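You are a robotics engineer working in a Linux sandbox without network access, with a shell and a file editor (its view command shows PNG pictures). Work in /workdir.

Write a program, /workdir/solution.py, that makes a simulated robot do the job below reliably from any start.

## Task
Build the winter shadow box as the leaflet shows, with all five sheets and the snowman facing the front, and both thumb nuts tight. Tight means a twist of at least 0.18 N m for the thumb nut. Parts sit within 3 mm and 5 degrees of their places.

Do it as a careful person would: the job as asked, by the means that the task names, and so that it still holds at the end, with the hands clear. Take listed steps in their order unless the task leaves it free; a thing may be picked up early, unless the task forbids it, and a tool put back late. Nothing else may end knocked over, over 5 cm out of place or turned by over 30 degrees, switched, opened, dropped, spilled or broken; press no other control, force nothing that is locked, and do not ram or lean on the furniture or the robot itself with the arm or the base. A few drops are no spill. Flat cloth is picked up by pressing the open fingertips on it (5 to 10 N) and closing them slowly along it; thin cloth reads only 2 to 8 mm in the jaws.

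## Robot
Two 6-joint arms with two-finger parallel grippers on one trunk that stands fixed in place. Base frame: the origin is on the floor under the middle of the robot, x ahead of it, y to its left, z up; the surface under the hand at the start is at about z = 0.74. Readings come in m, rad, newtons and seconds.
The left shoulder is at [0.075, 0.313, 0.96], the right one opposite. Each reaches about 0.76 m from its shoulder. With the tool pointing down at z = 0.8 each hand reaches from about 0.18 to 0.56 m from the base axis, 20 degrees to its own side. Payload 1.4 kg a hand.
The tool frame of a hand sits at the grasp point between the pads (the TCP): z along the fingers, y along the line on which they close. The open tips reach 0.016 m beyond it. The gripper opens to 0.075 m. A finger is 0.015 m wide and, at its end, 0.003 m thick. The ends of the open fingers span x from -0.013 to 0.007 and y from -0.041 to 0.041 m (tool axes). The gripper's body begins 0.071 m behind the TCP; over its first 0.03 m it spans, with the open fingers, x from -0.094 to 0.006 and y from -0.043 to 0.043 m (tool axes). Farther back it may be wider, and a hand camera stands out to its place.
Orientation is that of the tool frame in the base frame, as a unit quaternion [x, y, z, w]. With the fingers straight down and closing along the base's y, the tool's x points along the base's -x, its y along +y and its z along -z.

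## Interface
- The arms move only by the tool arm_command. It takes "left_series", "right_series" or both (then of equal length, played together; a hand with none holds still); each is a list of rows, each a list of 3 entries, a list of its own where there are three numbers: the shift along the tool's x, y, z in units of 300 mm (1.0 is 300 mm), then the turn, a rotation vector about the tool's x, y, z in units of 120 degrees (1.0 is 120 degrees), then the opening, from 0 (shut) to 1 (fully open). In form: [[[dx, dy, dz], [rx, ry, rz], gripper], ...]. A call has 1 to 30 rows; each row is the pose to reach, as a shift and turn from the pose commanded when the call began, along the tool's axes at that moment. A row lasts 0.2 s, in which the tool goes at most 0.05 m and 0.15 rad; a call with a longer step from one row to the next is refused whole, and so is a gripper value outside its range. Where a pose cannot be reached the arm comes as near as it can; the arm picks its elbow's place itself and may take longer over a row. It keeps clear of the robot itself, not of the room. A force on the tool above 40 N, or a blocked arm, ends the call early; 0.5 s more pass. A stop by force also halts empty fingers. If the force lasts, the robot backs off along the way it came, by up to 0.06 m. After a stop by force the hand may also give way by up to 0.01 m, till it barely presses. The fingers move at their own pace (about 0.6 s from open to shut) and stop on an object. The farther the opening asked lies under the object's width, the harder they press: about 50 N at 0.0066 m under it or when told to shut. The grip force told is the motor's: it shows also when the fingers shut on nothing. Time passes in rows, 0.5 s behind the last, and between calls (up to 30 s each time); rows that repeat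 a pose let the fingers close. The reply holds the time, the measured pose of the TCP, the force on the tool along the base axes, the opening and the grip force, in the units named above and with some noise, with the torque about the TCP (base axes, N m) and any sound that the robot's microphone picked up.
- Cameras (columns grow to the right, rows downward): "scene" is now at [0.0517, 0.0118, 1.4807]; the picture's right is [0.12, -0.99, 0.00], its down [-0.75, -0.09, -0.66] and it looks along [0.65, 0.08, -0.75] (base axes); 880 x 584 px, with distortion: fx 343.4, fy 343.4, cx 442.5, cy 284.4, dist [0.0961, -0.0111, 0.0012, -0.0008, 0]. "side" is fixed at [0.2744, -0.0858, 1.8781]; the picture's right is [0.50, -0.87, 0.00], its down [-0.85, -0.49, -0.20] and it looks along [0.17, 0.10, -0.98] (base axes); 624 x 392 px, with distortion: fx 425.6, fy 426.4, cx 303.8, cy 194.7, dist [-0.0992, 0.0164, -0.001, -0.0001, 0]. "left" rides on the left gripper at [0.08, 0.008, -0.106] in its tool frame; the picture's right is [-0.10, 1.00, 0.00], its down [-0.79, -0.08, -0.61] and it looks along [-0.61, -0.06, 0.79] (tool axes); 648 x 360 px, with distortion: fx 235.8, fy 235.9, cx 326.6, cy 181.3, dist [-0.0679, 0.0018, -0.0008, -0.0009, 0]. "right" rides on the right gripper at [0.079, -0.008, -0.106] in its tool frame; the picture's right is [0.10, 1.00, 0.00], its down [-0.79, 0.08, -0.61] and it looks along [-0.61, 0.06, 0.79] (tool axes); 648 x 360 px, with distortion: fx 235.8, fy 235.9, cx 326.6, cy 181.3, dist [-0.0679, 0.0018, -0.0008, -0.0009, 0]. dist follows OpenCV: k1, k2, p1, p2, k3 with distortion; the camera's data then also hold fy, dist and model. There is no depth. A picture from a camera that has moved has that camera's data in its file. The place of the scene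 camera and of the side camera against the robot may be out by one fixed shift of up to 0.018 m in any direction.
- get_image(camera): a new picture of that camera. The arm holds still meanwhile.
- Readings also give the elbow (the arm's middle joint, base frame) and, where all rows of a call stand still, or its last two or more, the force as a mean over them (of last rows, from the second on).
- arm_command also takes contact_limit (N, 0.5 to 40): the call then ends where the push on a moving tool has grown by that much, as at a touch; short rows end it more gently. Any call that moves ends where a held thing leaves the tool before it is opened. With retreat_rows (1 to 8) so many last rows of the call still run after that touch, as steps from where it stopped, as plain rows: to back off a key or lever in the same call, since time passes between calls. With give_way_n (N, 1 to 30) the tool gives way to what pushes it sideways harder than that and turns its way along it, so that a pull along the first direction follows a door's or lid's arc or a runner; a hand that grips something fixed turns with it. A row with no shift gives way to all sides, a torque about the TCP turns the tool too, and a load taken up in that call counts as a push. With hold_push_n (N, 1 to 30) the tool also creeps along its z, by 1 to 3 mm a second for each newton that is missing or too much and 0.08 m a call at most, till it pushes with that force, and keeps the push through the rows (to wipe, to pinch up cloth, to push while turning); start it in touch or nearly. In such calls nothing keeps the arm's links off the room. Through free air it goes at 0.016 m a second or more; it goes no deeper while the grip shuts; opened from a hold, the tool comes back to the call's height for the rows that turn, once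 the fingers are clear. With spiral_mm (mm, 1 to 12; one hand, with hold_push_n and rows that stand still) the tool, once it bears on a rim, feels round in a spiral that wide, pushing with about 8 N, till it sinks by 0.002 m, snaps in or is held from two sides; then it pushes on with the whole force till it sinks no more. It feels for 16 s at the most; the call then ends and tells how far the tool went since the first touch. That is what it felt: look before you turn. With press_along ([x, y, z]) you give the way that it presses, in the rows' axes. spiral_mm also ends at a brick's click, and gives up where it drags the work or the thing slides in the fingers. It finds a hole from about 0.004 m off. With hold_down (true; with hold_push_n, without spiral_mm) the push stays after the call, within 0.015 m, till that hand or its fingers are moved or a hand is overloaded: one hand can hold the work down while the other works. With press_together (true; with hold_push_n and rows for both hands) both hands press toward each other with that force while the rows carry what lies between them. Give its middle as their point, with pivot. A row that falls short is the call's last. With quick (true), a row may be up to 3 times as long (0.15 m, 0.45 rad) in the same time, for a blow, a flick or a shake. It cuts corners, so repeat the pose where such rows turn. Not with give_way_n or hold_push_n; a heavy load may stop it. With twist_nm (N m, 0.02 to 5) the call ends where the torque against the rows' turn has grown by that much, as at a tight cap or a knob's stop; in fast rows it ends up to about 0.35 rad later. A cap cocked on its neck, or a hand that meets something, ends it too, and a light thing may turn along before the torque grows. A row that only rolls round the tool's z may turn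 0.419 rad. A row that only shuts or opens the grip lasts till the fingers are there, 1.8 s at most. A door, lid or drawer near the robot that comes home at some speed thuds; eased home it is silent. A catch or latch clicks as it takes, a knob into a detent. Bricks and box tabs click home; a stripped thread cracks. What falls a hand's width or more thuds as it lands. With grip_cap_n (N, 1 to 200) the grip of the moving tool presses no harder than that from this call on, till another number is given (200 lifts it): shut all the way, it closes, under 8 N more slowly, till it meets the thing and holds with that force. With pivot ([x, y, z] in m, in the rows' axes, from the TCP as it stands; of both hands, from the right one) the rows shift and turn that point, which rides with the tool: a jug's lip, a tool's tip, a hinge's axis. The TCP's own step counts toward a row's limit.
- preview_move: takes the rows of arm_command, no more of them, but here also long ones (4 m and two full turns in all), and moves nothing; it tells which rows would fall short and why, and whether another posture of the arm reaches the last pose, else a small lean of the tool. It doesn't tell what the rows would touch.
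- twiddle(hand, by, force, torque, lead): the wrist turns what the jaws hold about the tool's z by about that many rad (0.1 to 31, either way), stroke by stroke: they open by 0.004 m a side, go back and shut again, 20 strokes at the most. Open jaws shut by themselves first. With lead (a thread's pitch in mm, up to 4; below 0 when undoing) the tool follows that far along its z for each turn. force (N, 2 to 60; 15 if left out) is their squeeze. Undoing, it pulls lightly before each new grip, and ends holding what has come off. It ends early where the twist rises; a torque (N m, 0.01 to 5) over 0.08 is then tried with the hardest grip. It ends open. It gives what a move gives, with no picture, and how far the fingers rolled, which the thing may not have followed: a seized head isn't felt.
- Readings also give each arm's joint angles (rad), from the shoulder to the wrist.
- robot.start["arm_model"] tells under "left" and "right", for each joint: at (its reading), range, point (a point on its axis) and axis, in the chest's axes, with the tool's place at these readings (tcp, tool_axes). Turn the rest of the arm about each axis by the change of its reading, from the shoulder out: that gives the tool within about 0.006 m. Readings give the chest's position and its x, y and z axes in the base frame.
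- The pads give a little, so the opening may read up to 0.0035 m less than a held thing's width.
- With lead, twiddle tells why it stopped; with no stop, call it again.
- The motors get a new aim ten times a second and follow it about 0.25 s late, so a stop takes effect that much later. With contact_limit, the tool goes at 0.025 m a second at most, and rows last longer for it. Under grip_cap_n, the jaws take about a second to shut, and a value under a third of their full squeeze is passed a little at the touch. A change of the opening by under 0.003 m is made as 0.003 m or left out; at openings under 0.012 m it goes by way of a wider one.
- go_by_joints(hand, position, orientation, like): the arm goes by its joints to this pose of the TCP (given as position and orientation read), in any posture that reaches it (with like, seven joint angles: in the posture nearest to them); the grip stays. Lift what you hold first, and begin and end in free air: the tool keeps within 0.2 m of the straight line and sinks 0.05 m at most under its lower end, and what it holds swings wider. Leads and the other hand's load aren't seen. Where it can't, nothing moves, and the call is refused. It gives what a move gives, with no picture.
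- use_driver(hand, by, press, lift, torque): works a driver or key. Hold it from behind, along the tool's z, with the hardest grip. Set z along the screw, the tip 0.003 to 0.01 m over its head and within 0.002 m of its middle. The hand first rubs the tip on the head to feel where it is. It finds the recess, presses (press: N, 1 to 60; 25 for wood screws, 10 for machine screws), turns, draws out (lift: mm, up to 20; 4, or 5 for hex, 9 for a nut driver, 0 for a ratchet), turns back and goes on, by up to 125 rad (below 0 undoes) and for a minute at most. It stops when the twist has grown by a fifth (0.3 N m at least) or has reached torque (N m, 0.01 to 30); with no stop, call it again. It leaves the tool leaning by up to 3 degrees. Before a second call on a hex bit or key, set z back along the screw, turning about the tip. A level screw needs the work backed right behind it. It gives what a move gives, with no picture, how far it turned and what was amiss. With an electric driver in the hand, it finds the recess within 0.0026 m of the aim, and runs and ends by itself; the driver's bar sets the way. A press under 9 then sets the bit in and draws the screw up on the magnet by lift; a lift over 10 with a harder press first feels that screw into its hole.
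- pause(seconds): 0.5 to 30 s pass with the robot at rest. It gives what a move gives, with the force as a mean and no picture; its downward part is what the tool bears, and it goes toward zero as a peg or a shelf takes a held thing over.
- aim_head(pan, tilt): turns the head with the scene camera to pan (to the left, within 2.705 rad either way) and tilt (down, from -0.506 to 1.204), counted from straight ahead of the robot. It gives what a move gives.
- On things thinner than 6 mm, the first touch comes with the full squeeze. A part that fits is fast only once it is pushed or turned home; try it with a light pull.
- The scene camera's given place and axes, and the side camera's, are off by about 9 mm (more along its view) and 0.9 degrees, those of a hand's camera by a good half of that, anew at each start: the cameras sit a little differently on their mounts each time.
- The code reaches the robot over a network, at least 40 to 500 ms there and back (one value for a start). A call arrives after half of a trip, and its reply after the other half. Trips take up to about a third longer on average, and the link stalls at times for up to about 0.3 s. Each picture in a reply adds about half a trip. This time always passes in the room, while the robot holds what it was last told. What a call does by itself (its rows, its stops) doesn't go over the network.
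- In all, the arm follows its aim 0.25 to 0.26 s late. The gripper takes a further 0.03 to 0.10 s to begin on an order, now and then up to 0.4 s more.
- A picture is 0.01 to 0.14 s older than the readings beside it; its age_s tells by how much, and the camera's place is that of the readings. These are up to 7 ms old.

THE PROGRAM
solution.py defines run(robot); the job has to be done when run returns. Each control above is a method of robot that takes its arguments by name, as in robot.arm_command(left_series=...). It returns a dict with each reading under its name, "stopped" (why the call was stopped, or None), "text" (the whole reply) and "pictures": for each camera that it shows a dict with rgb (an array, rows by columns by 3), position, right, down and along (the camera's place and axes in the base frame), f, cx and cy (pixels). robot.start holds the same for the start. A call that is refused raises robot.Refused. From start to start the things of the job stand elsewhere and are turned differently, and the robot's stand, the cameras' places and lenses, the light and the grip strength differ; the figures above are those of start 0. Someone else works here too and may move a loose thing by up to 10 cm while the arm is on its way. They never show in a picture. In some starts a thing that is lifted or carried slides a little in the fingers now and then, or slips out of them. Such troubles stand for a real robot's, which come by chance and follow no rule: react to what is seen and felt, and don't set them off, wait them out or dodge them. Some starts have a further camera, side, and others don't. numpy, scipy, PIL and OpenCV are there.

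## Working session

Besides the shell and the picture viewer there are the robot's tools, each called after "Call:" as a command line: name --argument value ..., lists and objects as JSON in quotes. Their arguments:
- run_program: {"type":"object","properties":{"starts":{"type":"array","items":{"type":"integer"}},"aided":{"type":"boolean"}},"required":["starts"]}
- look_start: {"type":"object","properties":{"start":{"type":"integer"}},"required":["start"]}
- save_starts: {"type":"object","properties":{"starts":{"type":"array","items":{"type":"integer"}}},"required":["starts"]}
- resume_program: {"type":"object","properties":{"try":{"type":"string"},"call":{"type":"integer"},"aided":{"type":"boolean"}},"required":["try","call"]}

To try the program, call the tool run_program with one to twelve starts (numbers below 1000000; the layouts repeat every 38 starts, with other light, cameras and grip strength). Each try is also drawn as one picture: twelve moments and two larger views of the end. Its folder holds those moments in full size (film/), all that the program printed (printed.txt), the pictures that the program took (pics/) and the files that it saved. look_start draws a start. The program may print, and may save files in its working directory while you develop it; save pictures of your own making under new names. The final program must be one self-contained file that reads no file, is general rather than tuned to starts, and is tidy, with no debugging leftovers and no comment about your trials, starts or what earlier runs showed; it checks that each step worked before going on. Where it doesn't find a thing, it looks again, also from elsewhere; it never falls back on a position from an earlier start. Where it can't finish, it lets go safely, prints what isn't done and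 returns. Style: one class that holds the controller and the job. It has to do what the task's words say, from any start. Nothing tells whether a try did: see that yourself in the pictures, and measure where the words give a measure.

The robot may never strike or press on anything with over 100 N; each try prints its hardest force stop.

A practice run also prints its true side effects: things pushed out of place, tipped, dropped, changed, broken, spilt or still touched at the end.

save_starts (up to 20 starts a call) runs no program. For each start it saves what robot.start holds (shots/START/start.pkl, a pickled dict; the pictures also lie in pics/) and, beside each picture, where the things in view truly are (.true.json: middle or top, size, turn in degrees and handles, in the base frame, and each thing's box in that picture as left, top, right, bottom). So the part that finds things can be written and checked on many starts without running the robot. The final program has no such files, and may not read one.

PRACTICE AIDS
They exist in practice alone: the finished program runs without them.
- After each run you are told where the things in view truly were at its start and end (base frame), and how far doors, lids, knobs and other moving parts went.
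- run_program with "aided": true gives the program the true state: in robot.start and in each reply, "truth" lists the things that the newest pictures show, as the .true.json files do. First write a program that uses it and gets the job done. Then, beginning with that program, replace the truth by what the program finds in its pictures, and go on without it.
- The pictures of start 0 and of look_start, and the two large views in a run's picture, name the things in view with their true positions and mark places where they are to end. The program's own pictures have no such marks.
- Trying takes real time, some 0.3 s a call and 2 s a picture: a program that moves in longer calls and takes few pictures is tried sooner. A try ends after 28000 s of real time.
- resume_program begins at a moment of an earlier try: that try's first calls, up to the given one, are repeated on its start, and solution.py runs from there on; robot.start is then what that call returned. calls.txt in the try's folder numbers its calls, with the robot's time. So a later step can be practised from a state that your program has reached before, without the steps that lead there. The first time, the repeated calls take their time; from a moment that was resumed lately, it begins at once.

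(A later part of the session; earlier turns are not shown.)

```bash
cd /workdir && cat src/c_vision.py src/d_colour.py src/g_find.py
```

```text
# ---------------------------------------------------------------- pictures

def make_view(picture):
    left, _, right = np.linalg.svd(np.array([picture["right"], picture["down"], picture["along"]], float).T)
    rgb = np.asarray(picture["rgb"])
    return SimpleNamespace(
        rgb=rgb, soft=cv2.GaussianBlur(np.sqrt(rgb.astype(np.float32) + 12), (0, 0), 0.6),
        pose=pose(picture["position"], left @ right), size=np.array(rgb.shape[1::-1]),
        focus=np.array([picture["f"], picture.get("fy", picture["f"])]),
        centre=np.array([picture["cx"], picture["cy"]]), dist=picture.get("dist", [0] * 5),
        covered=np.zeros(rgb.shape[:2], np.uint8))


def to_pixels(view, seen):
    """Pixels of points that are given in the camera's axes."""
    depth = np.maximum(seen[..., 2], 1e-3)
    x, y = np.clip(seen[..., 0] / depth, -2, 2), np.clip(seen[..., 1] / depth, -2, 2)
    k1, k2, p1, p2, k3 = view.dist
    r2 = np.minimum(x * x + y * y, 4.2)
    k = 1 + r2 * (k1 + r2 * (k2 + r2 * k3))
    return np.stack([x * k + 2 * p1 * x * y + p2 * (r2 + 2 * x * x),
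                     y * k + p1 * (r2 + 2 * y * y) + 2 * p2 * x * y], -1) * view.focus + view.centre


def project(view, points):
    return to_pixels(view, apply(inv(view.pose), points))


def rays(view, pixels):
    """Base-frame directions through the pixels."""
    pixels = np.asarray(pixels, float)
    seen = np.concatenate([(pixels - view.centre) / view.focus, np.ones_like(pixels[..., :1])], -1)
    for _ in range(20):
        seen[..., :2] += (pixels - to_pixels(view, seen)) / view.focus
    return unit(seen @ view.pose[:3, :3].T)


def at_height(view, pixels, z):
    way = rays(view, pixels)
    return view.pose[:3, 3] + way * (z - view.pose[2, 3]) / np.minimum(way[..., 2:], -1e-3)


def lookup(view, image, pixels):
    """Nearest-pixel values of a map; zero outside the picture."""
    index = np.rint(pixels).astype(int)
    inside = ((index >= 0) & (index < view.size)).all(-1)
    index = np.clip(index, 0, view.size - 1)
    return image[index[..., 1], index[..., 0]] * inside


def in_sight(view, points, solids=()):
    """Which points lie in the picture, hidden neither by the robot nor by one of the solids."""
    seen = apply(inv(view.pose), points)
    pixels = to_pixels(view, seen)
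    good = (seen[:, 2] > 0.02) & (np.abs(seen[:, :2]) < 1.8 * seen[:, 2:]).all(1)
    good &= ((pixels > 3) & (pixels < view.size - 4)).all(1) & (lookup(view, view.covered, pixels) == 0)
    for frame, low, high in solids:
        back = inv(frame)
        start = apply(back, points)
        way = apply(back, view.pose[:3, 3]) - start + 1e-12
        a, b = (low + 3e-4 - start) / way, (high - 3e-4 - start) / way
        enter, leave = np.minimum(a, b).max(1), np.maximum(a, b).min(1)
        good &= ~((enter < leave) & (leave > 0) & (enter < 1))
    return good


def cover(view, points, margin):
    """Marks the convex body with these corners as blocking the view."""
    seen = apply(inv(view.pose), points)
    seen = seen[seen[:, 2] > 0.005]
    if len(seen) > 2:
        hull = cv2.convexHull(np.rint(to_pixels(view, seen)).astype(np.int32))
        cv2.fillConvexPoly(view.covered, hull, 1)
        cv2.polylines(view.covered, [hull], True, 1, 2 * margin)


def visible(view, outline, solids):
    """The rows of an outline that show, with their pixels and the edges' normals in the picture."""
    facing = ((view.pose[:3, 3] - outline[:, :3]) * outline[:, 6:]).sum(1) >= 0
    outline = outline[facing & in_sight(view, outline[:, :3], solids)]
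    pixels = project(view, outline[:, :3])
    along = unit(project(view, outline[:, :3] + 1e-3 * outline[:, 3:6]) - pixels)
    return outline[:, :3], pixels, along[:, ::-1] * [1, -1]


def probe(view, pixels, normals, reach):
    """Distance along each normal to the likeliest edge within reach, and the weight that edge deserves."""
    steps = np.arange(-reach - 1, reach + 1.01, 0.5)
    profile = 0
    for aside in (-1, 0, 1):
        at = (pixels + aside * normals[:, ::-1] * [1, -1])[:, None] + normals[:, None] * steps[:, None]
        profile = profile + cv2.remap(view.soft, at.astype(np.float32), None, cv2.INTER_LINEAR,
                                      borderMode=cv2.BORDER_REPLICATE) / 3
    slope = np.linalg.norm(profile[:, 2:] - profile[:, :-2], axis=-1)
    before, middle, after, steps = slope[:, :-2], slope[:, 1:-1], slope[:, 2:], steps[2:-2]
    merit = ((middle > before) & (middle >= after)) * np.minimum(middle, 0.8) * np.exp(-1.4 * (steps / reach) ** 2)
    best = np.arange(len(pixels)), merit.argmax(1)
    bend = np.minimum(before[best] - 2 * middle[best] + after[best], -1e-6)
    offsets = steps[best[1]] + np.clip(0.25 * (before[best] - after[best]) / bend, -0.5, 0.5)
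    return offsets, np.clip((middle[best] - 0.08) / 0.25, 0, 1) * (merit[best] > 0)


def fit_pose(views, outline_of, start, spread_of_start, solids=(), own=(), reaches=(6, 4, 3, 2, 2)):
    """Fits a rigid thing to the edges in some views.

    outline_of(eye) gives its outline for a viewpoint in its own frame, own are its solids, and spread_of_start
    tells how far it may be from the start pose along and about its own axes.
    """
    T, prior = start, np.diag(1 / np.square(spread_of_start))
    found = SimpleNamespace(pose=start, match=0.0, count=0, information=np.zeros((6, 6)))
    for reach in reaches:
        rows = []
        for view in views:
            outline = moved(T, outline_of(apply(inv(T), view.pose[:3, 3])))
            points, pixels, normals = visible(view, outline, list(solids) + moved_solids(T, own))
            if len(points):
                pull = np.stack([((project(view, points + 1e-5 * axis) - pixels) * normals).sum(1) / 1e-5
                                 for axis in T[:3, :3].T], 1)
                rows.append(np.c_[pull, np.cross(apply(inv(T), points), pull), *probe(view, pixels, normals, reach)])
        if not rows:
            return found
        rows = np.vstack(rows)
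        J, offsets, strength = rows[:, :6], rows[:, 6], rows[:, 7]
        step, home = np.zeros(6), untwist(inv(T) @ start)
        for _ in range(6):
            miss = offsets - J @ step
            weights = strength / (1 + (4 * miss / reach) ** 2) ** 2
            information = J.T @ (J * weights[:, None])
            step = np.linalg.solve(information + prior, J.T @ (weights * offsets) + prior @ home)
        T = T @ twist(step)
        found = SimpleNamespace(pose=T, match=float(np.mean((np.abs(miss) < 0.8) & (strength > 0.1))),
                                count=len(J), information=information)
    return found


def edge_maps(view):
    """For eight directions of the normal, how much each pixel stands out as an edge."""
    soft = cv2.GaussianBlur(view.soft, (0, 0), 0.8)
    gx, gy = cv2.Sobel(soft, -1, 1, 0) / 8, cv2.Sobel(soft, -1, 0, 1) / 8
    maps = []
    for a in np.arange(8) * math.pi / 8:
        c, s = np.float32(math.cos(a)), np.float32(math.sin(a))
        edge = np.linalg.norm(gx * c + gy * s, axis=2) - 1.5 * np.linalg.norm(gy * c - gx * s, axis=2)
        edge = cv2.dilate(np.clip(edge, 0, 0.3) * (view.covered == 0), np.ones((3, 3), np.uint8))
        maps.append(cv2.GaussianBlur(edge, (0, 0), 1.5) - 0.7 * cv2.GaussianBlur(edge, (0, 0), 8))
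    return np.array(maps)


def edge_scores(view, maps, seen, normals):
    """The mean edge merit of each of several placings of the same outline points, given in the camera's axes."""
    bins = np.rint(np.arctan2(normals[:, 1], normals[:, 0]) * 8 / math.pi).astype(int) % 8
    pixels = to_pixels(view, seen)
    return sum(lookup(view, maps[k], pixels[:, bins == k]).sum(1) for k in range(8)) / max(1, len(bins))


def swings(view, outline, solids, span):
    """The few turns about the camera, of up to span, that bring an outline best onto the picture's edges."""
    points, _, normals = visible(view, outline, solids)
    across = np.arange(-span, span + 1e-6, 3 / view.focus[0])
    turns = np.array(list(itertools.product(across, across, np.linspace(-0.7, 0.7, 9) * span)))
    seen = np.einsum("nj,kij->kni", apply(inv(view.pose), points[::2]), Rotation.from_rotvec(turns).as_matrix())
    scores, best = edge_scores(view, edge_maps(view), seen, normals[::2]), []
    for _ in range(3):
        turn = turns[scores.argmax()]
        scores[np.linalg.norm((turns - turn) * [1, 1, 0.4], axis=1) < 5 / view.focus[0]] = -np.inf
        best.append(view.pose @ pose(R=rotv(turn)) @ inv(view.pose))
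    return best


def fit_box(view, box, solids, span=0.0, roofed=False):
    """Fits the frame in a view; a search, as far round as span, goes by the board as well."""
    outline = box_outline(apply(inv(box), view.pose[:3, 3]), roofed)
    if span:
        outline = np.vstack([outline, BOARD_OUTLINE])
    shifts = swings(view, moved(box, outline), solids, span) if span else [np.eye(4)]
    own = moved_solids(inv(box), solids)
    return max((fit_pose([view], lambda eye: outline, shift @ box, [0.02] * 3 + [0.08] * 3, own=own, reaches=reaches)
                for shift in shifts for reaches in ((6, 4, 3, 2, 2), (3, 3, 2, 2))), key=lambda fit: fit.match)


def ramp(value, zero, one):
    return np.clip((value - zero) / (one - zero), 0, 1)


def colour_maps(view):
    """For each of the kit's colours, how much each pixel has it."""
    red, green, blue = np.log(cv2.GaussianBlur(view.rgb.astype(np.float32), (0, 0), 0.6) + 6).transpose(2, 0, 1)
    warm, cold, free = red - green, blue - green, view.covered == 0
    grey = free & (np.abs(warm) < 0.2) & (np.abs(cold) < 0.2)
    if grey.mean() > 0.05:
        warm, cold = warm - np.median(warm[grey]), cold - np.median(cold[grey])
    light = green - np.median(green[free])
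    maps = {"pink": ramp(warm, 0.08, 0.35) * ramp(cold, -0.06, 0.1) * ramp(warm - cold, 0.8, 0.55)
            * ramp(warm - cold, -0.1, 0.05),
            "green": ramp(-warm, 0.2, 0.5) * ramp(-cold, 0.1, 0.3),
            "yellow": ramp(-cold, 0.55, 0.95) * ramp(warm, 0.6, 0.42) * ramp(warm, -0.1, 0.08),
            "red": ramp(warm - np.abs(cold), 0.5, 0.9),
            "blue": ramp(cold, 0.25, 0.5) * ramp(warm, 0.0, -0.2),
            "purple": ramp(cold, 0.3, 0.6) * ramp(warm, 0.0, 0.15),
            "white": ramp(np.hypot(warm, cold), 0.3, 0.15) * ramp(light, -0.7, 0.0),
            "black": ramp(light, -0.45, -0.95)}
    maps["wood"] = ramp(warm - cold, 0.15, 0.3) * ramp(warm - cold, 1.3, 0.9)
    maps.update({"not " + colour: 1 - maps[colour] for colour in ("yellow", "wood")})
    return {colour: (image * free).astype(np.float32) for colour, image in maps.items()}


def peaks(image, blur, least, count):
    """The pixels of the highest hills of a map."""
    soft = cv2.GaussianBlur(image, (0, 0), blur)
    rows, columns = np.nonzero((soft == cv2.dilate(soft, np.ones((int(4 * blur) | 1,) * 2))) & (soft > least))
    return np.c_[columns, rows][np.argsort(-soft[rows, columns])[:count]].astype(float)


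def paint_scores(view, maps, paint, poses):
    """How well a part's colours show at each of many poses, from 0 to 1."""
    seen, scores = inv(view.pose) @ poses, []
    for colour, dots in paint.items():
        points = np.einsum("nij,kj->nki", seen[:, :3, :3], dots[:, :3]) + seen[:, None, :3, 3]
        facing = np.maximum(-(np.einsum("nij,kj->nki", seen[:, :3, :3], dots[:, 3:]) * unit(points)).sum(-1), 0)
        shown = lookup(view, maps[colour], to_pixels(view, points))
        scores.append(((shown * facing).sum(1) + 0.3) / (facing.sum(1) + 0.6))
    return np.exp(np.mean(np.log(np.array(scores) + 0.01), 0))


def scatter(centre, span, count, turns):
    """Poses on a level grid round a point, with each of the given rotations."""
    steps = np.linspace(-span, span, count)
    poses = np.tile(np.eye(4), (len(turns), count, count, 1, 1))
    poses[..., :3, :3] = np.array(turns)[:, None, None]
    poses[..., :3, 3] = centre + np.stack(np.broadcast_arrays(steps[:, None], steps, 0.0), -1)
    return poses.reshape(-1, 4, 4)

    # ------------------------------------------------------------ finding things

    def find_box(self, view):
        """Searches a whole view for the box, by the board's colour and then by the edges."""
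        maps, guess = colour_maps(view), pose((0.5, 0.0, self.table))
        for span, count, turn in ((0.3, 31, 0.12), (0.03, 13, 0.025)):
            poses = scatter(guess[:3, 3], span, count, [rz(k * turn) @ guess[:3, :3] for k in range(-5, 6)])
            guess = poses[paint_scores(view, maps, BOX_PAINT, poses).argmax()]
        best = fit_box(view, guess, moved_solids(guess, FRAME_SOLIDS + BOARD_SOLIDS), 0.07)
        if best.match < 0.55 or best.count < 200:
            return False
        self.state[48:] = *best.pose[:2, 3], heading(best.pose)
        self.doubt[48:], self.doubt[:, 48:] = 0, 0
        self.loosen_box(0.02, 0.03)
        return True

    def ground(self, points, radius=0.0):
        """The height of what lies under each point; not a number where a step is too near to stand on."""
        x, y = apply(inv(self.box), points)[..., :2].T
        height = np.zeros(np.shape(x))
        for _, low, high in (BOARD_SOLIDS[0], FRAME_SOLIDS[0]):
            out = np.maximum(np.maximum(low[0] - x, x - high[0]), np.maximum(low[1] - y, y - high[1]))
            height = np.where(out < 0.002, high[2], np.where(out < radius, np.nan, height))
        return self.table + height

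    def seek(self, view, part, allowed):
        """Poses at which a part's colours show in a view, the best first; allowed(points) bounds the search."""
        maps, found, spots = colour_maps(view), [], []
        key = next(iter(part.paint))
        middle = np.mean(part.paint[key][:, :3], 0)
        stances = [([np.eye(3)], 0.0)]
        if part.lying:
            stances.append(([rz(a * DEG) @ ry(part.lying[0]) for a in range(0, 360, 15)], part.lying[1]))
        for pixel in peaks(maps[key], 0.004 * view.focus[0] / (view.pose[2, 3] - self.table), 0.08, 60):
            spot = at_height(view, pixel, self.table + BOARD_TOP + middle[2])
            if not allowed(spot[None])[0] or any(np.linalg.norm(spot - other) < 0.015 for other in spots):
                continue
            spots.append(spot)
            for turns, lift in stances:
                poses = np.vstack([scatter(spot - R @ middle, 0.02, 11, [R]) for R in turns])
                for _ in range(2):
                    poses[:, 2, 3] = lift + self.ground(poses[:, :3, 3] + poses[:, :3, 2] * part.waist, 0.008)
                    real, poses = np.isfinite(poses[:, 2, 3]), np.nan_to_num(poses)
                    scores = paint_scores(view, maps, part.paint, poses) * (real & allowed(poses[:, :3, 3]))
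                    best = poses[scores.argmax()]
                    poses = scatter(best[:3, 3], 0.004, 9, [rz(a * DEG) @ best[:3, :3] for a in (0, -4, 4, -8, 8)])
                if scores.max() > 0.4:
                    found.append(SimpleNamespace(colour=scores.max(), pose=best))
        return sorted(found, key=lambda hit: -hit.colour)

    def spot(self, view, part, allowed, solids):
        """Like seek, with each pose fitted to the edges and rated by both."""
        hits = self.seek(view, part, allowed)[:6]
        for hit in hits:
            turns = range(0, 180, 12) if part is ROOF else (0,)
            fit = max((self.fit_resting([view], part, hit.pose @ pose(R=rz(a * DEG)), solids) for a in turns),
                      key=lambda fit: fit.match)
            hit.pose, hit.match, hit.merit = fit.pose, fit.match, fit.match * hit.colour
        return sorted(hits, key=lambda hit: -hit.merit)

    @staticmethod
    def fit_resting(views, part, T, solids):
        """Fits a part that rests on something, and so keeps its height and its stance."""
        up = 0.0025 if views[0].camera in SIDE else 0.001
        if part is ROOF:
            doubt, searches = [0.004, 0.004, up, 0.005, 0.005, 0.2], [(8, 6, 4, 3, 2, 2)]
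        elif part is SHEET:
            doubt, searches = [0.002, 0.008, up, 0.003, 0.03, 0.01], [(6, 4, 3, 2, 2), (3, 2, 2)]
        else:
            doubt = [up, 0.004, 0.004, 0.2, 0.02, 1e-4] if lies(T) else [0.004, 0.004, up, 0.005, 0.005, 1e-4]
            searches = [(9, 7, 5, 3, 2, 2), (5, 4, 3, 2, 2), (2, 2, 2, 2)]
        return max((fit_pose(views, part.outline, T, doubt, solids, part.own, reaches) for reaches in searches),
                   key=lambda fit: fit.match)

    def in_reach_zone(self, points):
        """Where loose things may be: on the table in front of the leaflet, but not among the sheets in the rack."""
        x, y, _ = apply(inv(self.box), points).T
        rack = (np.abs(y - RAILS_Y) < 0.09) & (x > RAILS_X[0] - 0.02) & (x < BOARD_HIGH[0])
        return (points[:, 0] > 0.16) & (points[:, 0] < self.back) & (np.abs(y) < 0.6) & ~rack

    def unclaimed(self, name):
        """A test for the places at which a thing may be: not where another thing or a ring is known to be."""
        others = self.things.keys() - {name}
        solids = [piece for other in others for piece in moved_solids(self.where(other), PARTS[other].solids)]
        if name in NUTS:
            solids.append(solid((-20, -20, 0), (20, 20, 30), self.box @ pose(np.r_[RINGS["fir"], 0])))

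        def allowed(points):
            good = self.in_reach_zone(points)
            for frame, low, high in near(points, solids, 0.02) if solids else ():
                local = apply(inv(frame), np.c_[points[:, :2], np.full(len(points), frame[2, 3] + 0.004)])
                good &= np.linalg.norm(np.maximum(np.maximum(low - local, local - high), 0), axis=1) > 0.006
            return good

        return allowed

    def overview(self, pan=0.0):
        """A picture from the head, with its pose corrected by the box."""
        if abs(self.reading["head pan, tilt"][0] - pan) + abs(self.reading["head pan, tilt"][1] - 1.0) > 0.03:
            self.note(self.robot.aim_head(pan=pan, tilt=1.0))
        view = self.snap("scene")
        view.anchored = self.sight_box(view)
        return view

    def find_sheets(self, view):
        """Tells the sheets in the rails apart by the colour of their top bars."""
        maps, names = colour_maps(view), list(SLOTS)
        places = [self.box @ pose((x, RAILS_Y, BOARD_TOP)) for x in RAILS_X]
        bars = [project(view, apply(T, line((-2, -55, 94), (-2, 55, 94), 20)[:, :3])) for T in places]
        shares = np.array([[lookup(view, maps[SHEET_COLOURS[name]], bar).mean() for bar in bars] for name in names])
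        rails = list(max(itertools.permutations(range(5)), key=lambda order: shares[range(5), order].sum()))
        print("DBG sheets", rails, shares[range(5), rails])
        if shares[range(5), rails].min() < 0.25:
            return False
        for name, rail in zip(names, rails):
            self.put(name, places[rail])
        return True

    def find_in(self, view, name):
        """Looks for a loose thing anywhere in a view, and notes its place if it shows clearly."""
        hits = self.spot(view, PARTS[name], self.unclaimed(name), self.solids(name))
        print("DBG find", name, view.camera, [(round(h.colour,2), round(h.match,2), lies(h.pose)) for h in hits[:3]])
        if name in NUTS and name in self.things:
            hits.sort(key=lambda hit: (hit.merit < 0.6, np.linalg.norm(hit.pose[:3, 3] - self.where(name)[:3, 3])))
        if not hits or hits[0].merit < (0.34 if name in FIGURES else 0.6):
            return False
        self.put(name, hits[0].pose)
        if name == "snowman":
            self.face_known = False
        return True

    def find(self, *names):
        """Finds loose things: from the head as it is, then with the hands out of the way, then with the hands."""
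        missing = list(names)

        def search(view):
            missing[:] = [name for name in missing if not self.find_in(view, name)]
            return not missing

        if search(self.overview()):
            return
        for hand in SIDE:
            self.park(hand)
        if search(self.overview(-0.25)):
            return
        for hand, y, turn in (("right", -0.2, 0), ("right", -0.16, 40), ("right", -0.42, 0), ("left", 0.05, -30),
                              ("left", 0.25, 0)):
            view = self.look_at(hand, apply(self.box, (-0.06, y, 0.03)), turn * DEG, 65 * DEG, 0.3)
            self.sight_box(view)
            self.park(hand)
            if search(view):
                return
        raise Trouble(f"the {missing[0]} is nowhere to be seen")

    def refit(self, name, view):
        """Corrects a resting thing's pose by a close view. Tells whether it still is about where it was."""
        part, T, solids = PARTS[name], self.where(name), self.solids(name)
        fit = self.fit_resting([view], part, T, solids)
        if fit.match < 0.75 and part is not SHEET:
            free = self.unclaimed(name)
            hits = self.spot(view, part, lambda at: free(at) & (np.linalg.norm(at - T[:3, 3], axis=1) < 0.06), solids)
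            if hits and hits[0].match > fit.match + 0.03:
                fit = SimpleNamespace(pose=closest_twin(part, hits[0].pose, T), match=hits[0].match, count=fit.count)
        print("DBG refit", name, round(fit.match,2), fit.count, (fit.pose[:3,3]-T[:3,3])*1000, self.dbg_error(name, fit.pose))
        if fit.match < 0.6 or fit.count < 25:
            return False
        self.put(name, self.grounded(part, fit.pose, view.pose[:3, 3]))
        return True

    def grounded(self, part, T, eye):
        """T moved along the line of sight to the nearest height at which the part can rest."""
        lift = part.lying[1] if part.lying and lies(T) else 0.0
        drop = min(self.table + lift + np.array([0, BOARD_TOP, FLOOR_TOP, WALL_TOP, ROOF_TOP]) - T[2, 3], key=abs)
        sight = apply(T, (0, 0, part.waist)) - eye
        return pose(sight * drop / sight[2]) @ T if abs(drop) < 0.0045 else T

    def refit_held(self, name, *views):
        """Corrects a held thing's pose in the hand."""
        part, T, hand = PARTS[name], self.where(name), self.things[name].hand
        pinch, solids = self.tool(hand) @ pose(PINCH), self.solids(name)
        back = inv(pinch) @ T
        spin = 0.03 if part.own else 0.1

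        def outline(eye):
            return moved(back, part.outline(apply(inv(back), eye)))

        fit = max((fit_pose(views, outline, pinch @ pose(R=ry(turn)), [0.003, 0.001, 0.003, spin / 3, 0.1, spin / 3],
                            solids, moved_solids(back, part.own), reaches)
                   for turn in (0, -0.1, 0.1) for reaches in ((8, 6, 4, 3, 2, 2), (3, 2, 2))), key=lambda fit: fit.match)
        print("DBG held", name, round(fit.match,2), fit.count, untwist(inv(pinch) @ fit.pose)*1000, self.dbg_error(name, fit.pose @ back))
        if fit.match < 0.6 or fit.count < 20:
            return False
        self.put(name, fit.pose @ back, hand)
        return True

    def read_face(self, view):
        """Turns the snowman's noted pose to where its nose points. Tells how far that is from facing the camera."""
        T, turns = self.where("snowman"), np.arange(360) * DEG
        eye = apply(inv(T), view.pose[:3, 3])
        red, green, _ = np.log(cv2.GaussianBlur(view.rgb.astype(np.float32), (0, 0), 0.7) + 10).transpose(2, 0, 1)
        disc = cv2.getStructuringElement(cv2.MORPH_ELLIPSE, (int(0.006 * view.focus[0] / np.linalg.norm(eye)) | 1,) * 2)
        merits = []
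        for dots, image in ((NOSE, red - green), (BUTTON, -green)):
            points = np.vstack([dots @ rz(turn).T for turn in turns])
            shown = ~SNOWMAN.hidden(points * [1.05, 1.05, 1], eye) & in_sight(view, apply(T, points))
            pixels = project(view, apply(T, points)).astype(np.float32)
            values = cv2.remap(cv2.morphologyEx(image, cv2.MORPH_TOPHAT, disc), pixels[None], None, cv2.INTER_CUBIC)
            merits.append((values[0] * shown).reshape(360, -1).mean(1))
        best = merits[0].argmax()
        print("DBG face", merits[0].max().round(2), best, merits[1].argmax(), merits[1].max().round(2))
        if merits[0][best] < 0.08:
            return math.inf
        around = np.arange(best - 20, best + 21)
        merit = (merits[0] + 0.5 * merits[1])[around % 360]
        turn = np.average(around, weights=np.maximum(merit - 0.6 * merit.max(), 0)) * DEG
        self.put("snowman", T @ pose(R=rz(turn)), self.things["snowman"].hand)
        self.face_known = True
        print("DBG face turn", round(wrap(turn)/DEG,1), self.dbg_error("snowman"))
        return abs(wrap(math.atan2(eye[1], eye[0]) - turn))

    def inspect(self, name, yaw=None, elevation=55 * DEG):
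        """Looks at a thing from close by with the nearer hand. Tells whether it was where it should be."""
        point = apply(self.where(name), (0, 0, PARTS[name].waist))
        hand = "left" if point[1] > 0.1 else "right"
        self.park(OTHER[hand])
        self.grip(hand, JAW)
        if yaw is None:
            yaw = math.atan2(point[1] - SIDE[hand] * SHOULDER[1], point[0])
        view = self.look_at(hand, point, yaw, elevation, 0.17, (name,))
        self.sight_box(view)
        found = self.refit(name, view)
        if found and name == "snowman":
            self.read_face(view)
        return found

    def examine(self, name):
        """Makes sure of a loose thing's pose, and of where the snowman faces."""
        for yaw in (None, 70 * DEG, -70 * DEG, 30 * DEG, -30 * DEG):
            if not self.inspect(name, yaw):
                self.find(name)
            elif name != "snowman" or self.face_known or lies(self.where(name)):
                return
        raise Trouble(f"the {name} cannot be made out")
```

```bash
cd /workdir && cat src/h_plan.py src/i_handle.py
```

```text
    # ------------------------------------------------------------ planning

    def where(self, name):
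        thing = self.things[name]
        return (self.box if thing.hand is None else self.tool(thing.hand)) @ thing.pose

    def put(self, name, T, hand=None):
        """Notes where a thing is: against the box, or against the hand that holds it."""
        self.things[name] = SimpleNamespace(pose=inv(self.box if hand is None else self.tool(hand)) @ T, hand=hand)

    def held(self, hand):
        return next((name for name, thing in self.things.items() if thing.hand == hand), None)

    def solids(self, *skipped, fixed=(*FRAME_SOLIDS, *BOARD_SOLIDS)):
        """The box, the board and all known things."""
        solids = moved_solids(self.box, fixed)
        for name in self.things.keys() - set(skipped):
            solids += moved_solids(self.where(name), PARTS[name].solids)
        return solids

    def obstacles(self, *skipped):
        """The solids, the studs and rings, the table, the robot's chest, and the zone in which the leaflet stands."""
        fittings = [solid((x - r, y - r, 0), (x + r, y + r, top), self.box, 1) for places, r, top in
                    ((STUDS, 0.003, STUD_TOP), (RINGS.values(), 0.016, RING_TOP)) for x, y in places]
        return self.solids(*skipped) + fittings + BODY + [
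            solid((-1, -1, 0), (2, 1, self.table), scale=1),
            solid((min(self.back, 1), -1, 0), (2, 1, self.table + 0.3), scale=1)]

    def surroundings(self, hand):
        """All that a hand must keep clear of, with the other arm as it stands."""
        other = OTHER[hand]
        joints = skeleton(other, self.joints(other))[1]
        arm = [solid((-45,) * 3, (45,) * 3, pose(p)) for p in np.linspace(joints[2], joints[3], 4)]
        return self.obstacles(self.held(hand)) + arm + [solid((-100, -50, -220), (110, 50, 20), self.tool(other))]

    def clearance(self, hand, q, opening, solids, load=None):
        """The gap that the arm leaves at true joint angles q; load holds points that ride with the tool."""
        T, joints, _ = skeleton(hand, q)
        points, room = hand_points(hand, round(opening / MM))
        if load is not None:
            points, room = np.vstack([points, load]), np.r_[room, np.zeros(len(load))]
        links = np.vstack([np.linspace(joints[2], joints[3], 5), joints[4]])
        points, room = apply(self.mount(hand), np.vstack([apply(T, points), links])), np.r_[room, [0.045] * 6]
        solids = near(points[:-3] if joints[3, 2] > 0.95 else points, solids, 0.03)
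        return min(0.03, distance(points, room, solids)) if solids else 0.03

    def load(self, hand):
        name = self.held(hand)
        return name and solid_points(moved_solids(self.things[name].pose, PARTS[name].solids))

    def room_at(self, hand, poses, opening, solids):
        """The least of the clearances at some tool poses; far below zero if one is out of reach."""
        if min(self.reserve(hand, T) for T in poses) < 0:
            return -1.0
        return min(self.clearance(hand, self.solve(hand, T), opening, solids) for T in poses)

    def within_reach(self, hand, T):
        """T, with the fingers leaning ahead as far as the wrist needs to get there."""
        pinch = apply(T, PINCH)
        across = unit(np.cross(pinch - SHOULDER * [1, SIDE[hand], 1], [0, 0, 1]))
        poses = [pose(pinch, rotv(lean * DEG * across) @ T[:3, :3]) @ pose(-PINCH) for lean in range(0, 26, 2)]
        return next((T for T in poses if self.reserve(hand, T) > 0.03), poses[-1])

    def leg(self, hand, a, b, straight, shares):
        """Joint angles at some shares of the way from a to b, going by the joints or on a straight line."""
        if not straight:
            return [a + (b - a) * share for share in shares]
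        A, B = forward(hand, a), forward(hand, b)
        shift, spin = B[:3, 3] - A[:3, 3], logm(A[:3, :3].T @ B[:3, :3])
        return [inverse(hand, pose(A[:3, 3] + share * shift, A[:3, :3] @ rotv(share * spin))) for share in shares]

    def route(self, hand, goal, margin):
        """The legs of a way to a tool pose that keeps a margin wherever its ends allow it."""
        solids, load, opening = self.surroundings(hand), self.load(hand), self.opening(hand)
        first, last = self.joints(hand), self.solve(hand, goal)
        ends = [(q, self.clearance(hand, q, opening, solids, load)) for q in (first, last)]

        def free(a, b, straight=False):
            for q in self.leg(hand, a, b, straight, np.linspace(0, 1, 2 + int(length(a, b) / 0.012))):
                needed = min(gap - 0.002 + (0.0 if straight else 0.15 * length(q, end)) for end, gap in ends)
                if self.clearance(hand, q, opening, solids, load) < min(margin, needed):
                    return False
            return True

        def exits(q):
            T = self.tool(hand, q)
            poses = [shifted(T, dz=up) @ pose((0, 0, -back)) for up, back in
                     ((0.04, 0), (0, 0.05), (0.04, 0.04), (0.08, 0), (0.06, 0.1), (0.14, 0), (0.13, 0.08))]
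            ways = [self.solve(hand, T) for T in poses if self.reserve(hand, T) > 0]
            return [q] + [way for way in ways if free(q, way, True)]

        if free(first, last):
            return [(first, last, False)]
        outs, ins = exits(first), exits(last)
        for a, b in sorted(itertools.product(outs, ins), key=lambda pair: length(first, *pair, last)):
            if free(a, b):
                return [(first, a, True), (a, b, False), (b, last, True)]
        vias = [(first + last) / 2 + self.random.normal([0, -0.35, -0.1, 0, 0, 0], 0.3) for _ in range(40)]
        for via in sorted(vias, key=lambda via: length(first, via, last)) + [self.solve(hand, self.home(hand))]:
            if slack(via) > 0.1 and self.clearance(hand, via, opening, solids, load) > margin:
                a, b = (next((q for q in side[::-1][:4] if free(q, via)), None) for side in (outs, ins))
                if a is not None and b is not None:
                    return [(first, a, True), (a, via, False), (via, b, False), (b, last, True)]
        return None

    def travel(self, hand, goal):
        """Moves a hand through free air to a pose."""
        for _ in range(3):
            legs = self.route(hand, goal, 0.018) or self.route(hand, goal, 0.007)
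            if not legs:
                break
            pace, path = 0.03 if self.held(hand) else 0.05, [legs[0][0]]
            for a, b, straight in (leg for leg in legs if length(*leg[:2]) > 0):
                count = 2 + int(max(length(a, b) * (1.6 if straight else 1.0), np.abs(b - a).max() / 2) / pace)
                path += self.leg(hand, a, b, straight, eased(count))
            if self.drive({hand: path[1:] + path[-1:]}):
                return
        raise Trouble(f"the {hand} hand finds no free way to {goal[:3, 3].round(3)}")

    def home(self, hand):
        return pose((0.24, 0.42 * SIDE[hand], self.table + 0.27), aim(0.4 * SIDE[hand]))

    def park(self, hand):
        if np.linalg.norm(self.tool(hand)[:3, 3] - self.home(hand)[:3, 3]) > 0.03:
            self.travel(hand, self.home(hand))

    def viewpoint(self, hand, point, yaw, elevation, reach, below=12 * DEG):
        """A tool pose from which the camera sees a point from that direction, below the middle of its picture."""
        R = aim(yaw, 90 * DEG - elevation - 37.7 * DEG + below)
        sight = rz(yaw) @ [math.cos(elevation), 0, -math.sin(elevation)]
        return pose(point - reach * sight - R @ self.eye(hand)[:3, 3], R)

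    def look_at(self, hand, point, yaw=0.0, elevation=55 * DEG, reach=0.19, skipped=()):
        """Brings a hand's camera as near to the wished viewpoint as is free, and takes a picture."""
        solids, screens = self.surroundings(hand), self.solids(*skipped)
        choices = itertools.product(np.arange(-6, 7) * 20 * DEG, np.array([0, -12, 12, -24, 24]) * DEG, (0, 0.04, 0.09, 0.15))
        for turn, rise, back in sorted(choices, key=lambda c: abs(c[0]) + 1.5 * abs(c[1]) + 6 * c[2]):
            T = self.viewpoint(hand, point, yaw + turn, elevation + rise, reach + back)
            if self.room_at(hand, [T], self.opening(hand), solids) > 0.02:
                sight = np.linspace(point, (T @ self.eye(hand))[:3, 3], 30)[2:]
                if distance(sight, 0.0, screens) > 0.004:
                    self.travel(hand, T)
                    return self.snap(hand)
        raise Trouble(f"the {hand} hand cannot look at {point.round(3)}")

    # ------------------------------------------------------------ picking and placing

    def grasps(self, name, at):
        """Ways to grip a thing that is at a given pose: a cost, the tool's pose, and the width between the pads."""
        part, circle_yaws, along = PARTS[name], np.arange(-12, 12) * 15 * DEG, 0.0
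        if part is SHEET:
            ways = [(heading(at) + s * 90 * DEG, part.width, 0.0) for s in (1, -1)]
            pitches, along = {25: 0.0, 35: 0.1, 15: 0.2, 45: 0.5}, 0.01
        elif part is ROOF:
            ways = [(heading(at) + k * 90 * DEG, 18 * MM if k % 2 else 34.4 * MM, 0.3 * (k % 2)) for k in range(4)]
            pitches = {15: 0.0, 25: 0.05, 0: 0.1, 35: 0.3}
        elif part is NUT:
            ways, pitches = [(yaw, part.width, 0.0) for yaw in circle_yaws], {0: 0.0, 10: 0.3, 20: 0.6, 30: 1.0}
        elif lies(at):
            ways = [(heading(at, 2) + (turn + skew) * DEG, part.width + abs(skew) * 0.3 * MM, abs(skew) / 10)
                    for turn in (0, 180) for skew in (0, -20, 20)]
            pitches = dict.fromkeys((44, 36, 24, 12, 0, -15, -30), 0.0)
        else:
            ways = [(yaw, part.width, 1.0 if part is SNOWMAN and abs(math.sin(yaw - heading(at))) > 0.85 else 0.0)
                    for yaw in circle_yaws]
            pitches = {25: 0.0, 35: 0.05, 12: 0.05, 45: 0.3, 0: 0.2}
        waist = apply(at, (0, along, part.waist))
        return [(cost + extra, pose(waist, aim(yaw, pitch * DEG)) @ pose(-PINCH), width)
                for yaw, width, cost in ways for pitch, extra in pitches.items()]

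    @staticmethod
    def backed(T, gap):
        """The tool pose drawn back from T, both upward and along the fingers."""
        return pose(gap * unit(np.array([0, 0, 1.0]) - T[:3, 2])) @ T

    def rate(self, hand, poses, width, solids):
        """The cost of using a hand at these poses with a thing between its pads, and the opening to use there."""
        reserve = min(self.reserve(hand, T) for T in poses)
        for gap in (0.018, 0.011) if reserve > 0 else ():
            room = self.room_at(hand, poses, width + gap, solids)
            if room > 0.0015:
                q = self.solve(hand, poses[0])
                stretch = max(0.0, 0.9 - q[2]) + 0.1 * abs(q[5]) + 0.3 * max(0.0, abs(q[4] - math.pi / 2) - 0.7)
                return stretch + 3 * max(0.0, 0.15 - reserve) + 100 * max(0.0, 0.006 - room) + 30 * (0.018 - gap), width + gap
        return math.inf, None

    def plan(self, name, at, goals, hands=tuple(SIDE), rise=0.03, first_fit=False):
        """The cheapest way to carry a thing from a pose to one of some goals with one grip.

        A goal is a cost, a pose, and whether the thing may be turned about the upright there.
        """
        best, part = SimpleNamespace(cost=math.inf), PARTS[name]
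        obstacles = self.obstacles(name)
        for (cost, T, width), hand in itertools.product(sorted(self.grasps(name, at), key=lambda g: g[0]), hands):
            if cost >= best.cost or self.reserve(hand, T) < 0:
                continue
            pick_cost, opening = None, None
            for goal_cost, goal, end in sorted(self.endings(hand, part, inv(at) @ T, goals), key=lambda e: e[0])[:12]:
                if pick_cost is None:
                    poses = [T, self.backed(T, 0.025), self.backed(T, 0.05), shifted(T, dz=0.03)]
                    pick_cost, opening = self.rate(hand, poses, width, obstacles)
                if cost + pick_cost + goal_cost >= best.cost:
                    break
                end_cost, release = self.rate(hand, [end, self.backed(end, 0.04), shifted(end, dz=rise)],
                                              width - 0.004, obstacles)
                if cost + pick_cost + goal_cost + end_cost < best.cost:
                    best = SimpleNamespace(cost=cost + pick_cost + goal_cost + end_cost, hand=hand, grasp=inv(at) @ T,
                                           width=width, opening=opening, goal=inv(self.box) @ goal, release=release, rise=rise, final=False)
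                    if first_fit:
                        return best
        return best if best.cost < math.inf else None

    def endings(self, hand, part, grasp, goals):
        """The poses of thing and tool, within a hand's reach, in which a grasp can end at the goals."""
        for cost, goal, any_turn in goals:
            R = goal[:3, :3] @ grasp[:3, :3]
            if abs(R[2, 1]) > 0.12:
                continue
            pitch = math.atan2(-R[2, 0], -R[2, 2])
            lean = 0.0 if lies(goal) else max(0.0, -34 * DEG - pitch)
            if pitch > 50 * DEG or lean > 24 * DEG:
                continue
            stance = pose((0, 0, 12.6 * MM * math.sin(lean)), rotv(-lean * R[:, 1]) @ goal[:3, :3])
            for turn in np.arange(18) * 20 * DEG if any_turn else (0.0,):
                T = pose(goal[:3, 3], rz(turn)) @ stance
                if self.reserve(hand, T @ grasp) > 0:
                    askew = abs(wrap(heading(T) - math.pi)) if part is SNOWMAN and self.face_known else 0.0
                    yield cost + 3 * lean + 0.1 * abs(self.solve(hand, T @ grasp)[5]) + 0.5 * askew, T, T @ grasp

    def take(self, name, plan):
        """Grips a thing as planned, looking at it on the way, and lifts it."""
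        hand, part = plan.hand, PARTS[name]
        self.park(OTHER[hand])
        self.grip(hand, plan.opening)
        expected = self.where(name)
        self.travel(hand, self.backed(expected @ plan.grasp, 0.05))
        for gap in (0.022, 0.0):
            view = self.snap(hand)
            if not self.refit(name, view):
                raise Moved(name)
            change = untwist(inv(expected) @ self.where(name))
            if np.linalg.norm(change[:3]) > 0.009 or np.linalg.norm(change[3:]) > 0.2:
                raise Moved()
            goal = self.level(self.where(name) @ plan.grasp, expected @ plan.grasp)
            self.straight(hand, self.backed(goal, gap), 0.006)
            if gap:
                self.settle(hand, self.backed(goal, gap), tolerance=1.0 * MM)
        print("DBG at grasp", untwist(inv(goal) @ self.tool(hand))*1000)
        width = self.grip(hand, 0.0, GRIP_FORCE[name])
        print("DBG gripped", width, untwist(inv(goal) @ self.tool(hand))*1000)
        if not plan.width - 0.0037 < width < plan.width + 0.003 and not (name in FIGURES and 0.02 < width < 0.033):
            self.grip(hand, plan.opening)
            self.straight(hand, self.backed(goal, 0.05))
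            raise Moved(name)
        grip = inv(self.tool(hand)) @ self.where(name)
        grip[1, 3] -= apply(grip, (0, 0, part.waist))[1] if part is not SHEET else 0
        self.put(name, self.tool(hand) @ grip, hand)
        self.straight(hand, shifted(self.tool(hand), dz=0.03), 0.006)

    @staticmethod
    def level(T, planned):
        """T with the planned tilt: turned from the plan about the upright alone."""
        turn = heading(T, 1) - heading(planned, 1)
        return pose(apply(T, PINCH), rz(turn) @ planned[:3, :3]) @ pose(-PINCH)

    def fetch(self, name, make_plan):
        """Takes a thing in hand by a plan that is made anew whenever the thing turns out to be elsewhere."""
        for _ in range(6):
            plan = make_plan()
            if plan is None:
                raise Trouble(f"no hand can carry the {name} from where it is")
            print("DBG plan", name, round(plan.cost,2), plan.hand, round(plan.opening,3), plan.goal[:3,3]*1000, dbg_angles(self.where(name) @ plan.grasp), dbg_angles(plan.goal @ plan.grasp))
            try:
                self.take(name, plan)
                return plan
            except Moved as moved:
                if moved.args:
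                    self.find(name)
                    self.examine(name)
        raise Trouble(f"the {name} cannot be gripped")

    def tool_over(self, name, plan, height):
        """The tool pose that holds a thing at some height over its goal."""
        part, grip, goal = PARTS[name], self.things[name].pose, self.box @ plan.goal
        if not part.own and not (name == "snowman" and plan.final):
            goal = closest_twin(part, goal, goal @ plan.grasp @ grip)
        return shifted(goal, dz=height) @ inv(grip)

    def hover(self, name, plan, height):
        """Carries a held thing to a small height over its goal, and looks how it sits in the hand."""
        hand = plan.hand
        self.travel(hand, self.tool_over(name, plan, plan.rise))
        view = self.snap(hand)
        self.refit_held(name, view, *([self.overview()] if name in SLOTS else []))
        self.sight_box(view)
        self.straight(hand, self.tool_over(name, plan, height), 0.005)
        self.settle(hand, self.tool_over(name, plan, height), self.things[name].pose[:3, 3])
        print("DBG hover", untwist(inv(self.box @ plan.goal) @ self.where(name))*1000)

    def lower(self, name, plan, height, force, step=0.004):
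        """Lowers a held thing to some height over its goal. Tells how far above that it has stopped."""
        self.straight(plan.hand, self.tool_over(name, plan, height), step, force=[0, 0, -force])
        print("DBG lowered", untwist(inv(self.box @ plan.goal) @ self.where(name))*1000)
        return self.where(name)[2, 3] - (self.box @ plan.goal)[2, 3] - height

    def insert(self, name, plan, above, force, tolerance):
        """Lowers a held thing from a height into its seat; while it stops too high, tries again a little aside."""
        goal = plan.goal
        for radius, angle in [(0, 0)] * 2 + [(1.3 + 0.15 * k, 2.4 * k) for k in range(12)]:
            plan.goal = shifted(goal, radius * MM * math.cos(angle), radius * MM * math.sin(angle))
            self.hover(name, plan, above)
            if self.lower(name, plan, max(0.0, above - 0.025), force) < tolerance:
                plan.goal = goal
                return
            self.straight(plan.hand, self.tool_over(name, plan, above + 0.004), 0.005)
        raise Trouble(f"the {name} does not go into its place")

    def let_go(self, hand, opening, back=0.045):
        name, here = self.held(hand), self.tool(hand)
        self.straight(hand, here)
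        if name:
            self.put(name, self.where(name))
        self.grip(hand, opening)
        self.straight(hand, self.backed(here, back), 0.008)

    def free_spots(self, name):
        """Places on the board with room round them, each with a cost."""
        solids = self.solids(name, fixed=FRAME_SOLIDS[1:])
        places = [(x, y) for x in (-88, -55, -20, 15) for y in (128, *range(-135, -340, -33))] + [(-96, 0)]
        spots = []
        for x, y in places:
            T = self.box @ pose((x * MM, y * MM, BOARD_TOP))
            gap = distance(apply(T, [(0, 0, 0.005), (0, 0, 0.02)]), 0.0, solids)
            if gap > 0.036 and (name in NUTS or y):
                spots.append((20 * max(0.0, 0.07 - gap) + np.linalg.norm(T[:2, 3] - self.where(name)[:2, 3]), T))
        return sorted(spots, key=lambda spot: spot[0])

    def plan_aside(self, name, good=lambda T: True):
        """A plan that stands a thing on a free spot that is good; failing that, one that lays it down handier."""
        at, part, spots = self.where(name), PARTS[name], self.free_spots(name)
        plans = (self.plan(name, at, [(cost, T, True)]) for cost, T in spots if good(T))
        best = min(itertools.islice(filter(None, plans), 3), key=lambda plan: plan.cost, default=None)
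        if best or not lies(at):
            return best
        for (_, spot), turn in itertools.product(spots, (150, 180, 120, 210, 240)):
            T = shifted(spot, dz=part.lying[1]) @ pose(R=rz(turn * DEG - heading(at, 2)) @ at[:3, :3])
            T = T @ pose((0, 0, -part.height / 2))
            if distance(solid_points(moved_solids(T, part.solids)), 0.0, self.solids(name, fixed=FRAME_SOLIDS)) > 0.015:
                plan = self.plan(name, at, [(0.0, T, False)])
                if plan and self.plan(name, T, [(0.0, spot, True)], first_fit=True):
                    return plan
        return None

    def set_aside(self, name, plan):
        """Puts a held thing down at its plan's goal, and looks how it has come to rest."""
        self.hover(name, plan, 0.008)
        self.lower(name, plan, 0.0, 1.0)
        self.let_go(plan.hand, plan.release)
        if not lies(plan.goal):
            self.put(name, self.box @ pose((*plan.goal[:2, 3], BOARD_TOP), rz(heading(plan.goal))))
        self.examine(name)

    def bring(self, name, seats, rise):
        """Takes a thing in a grip that serves for one of its seats, first putting it aside as often as that needs.

        The seats are poses against the box.
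        """
        def to_seat(at, first_fit=False):
            goals = [(0.0, self.box @ seat, name != "snowman" and not PARTS[name].own) for seat in seats]
            return self.plan(name, at, goals, rise=rise, first_fit=first_fit)

        def make_plan():
            plan = None if lies(self.where(name)) else to_seat(self.where(name))
            if plan:
                plan.final = True
            return plan or self.plan_aside(name, lambda T: to_seat(T @ pose(R=rz(math.pi)), True))

        for _ in range(5):
            plan = self.fetch(name, make_plan)
            if plan.final:
                return plan
            self.set_aside(name, plan)
        raise Trouble(f"the {name} cannot be brought into a grip that serves")
```

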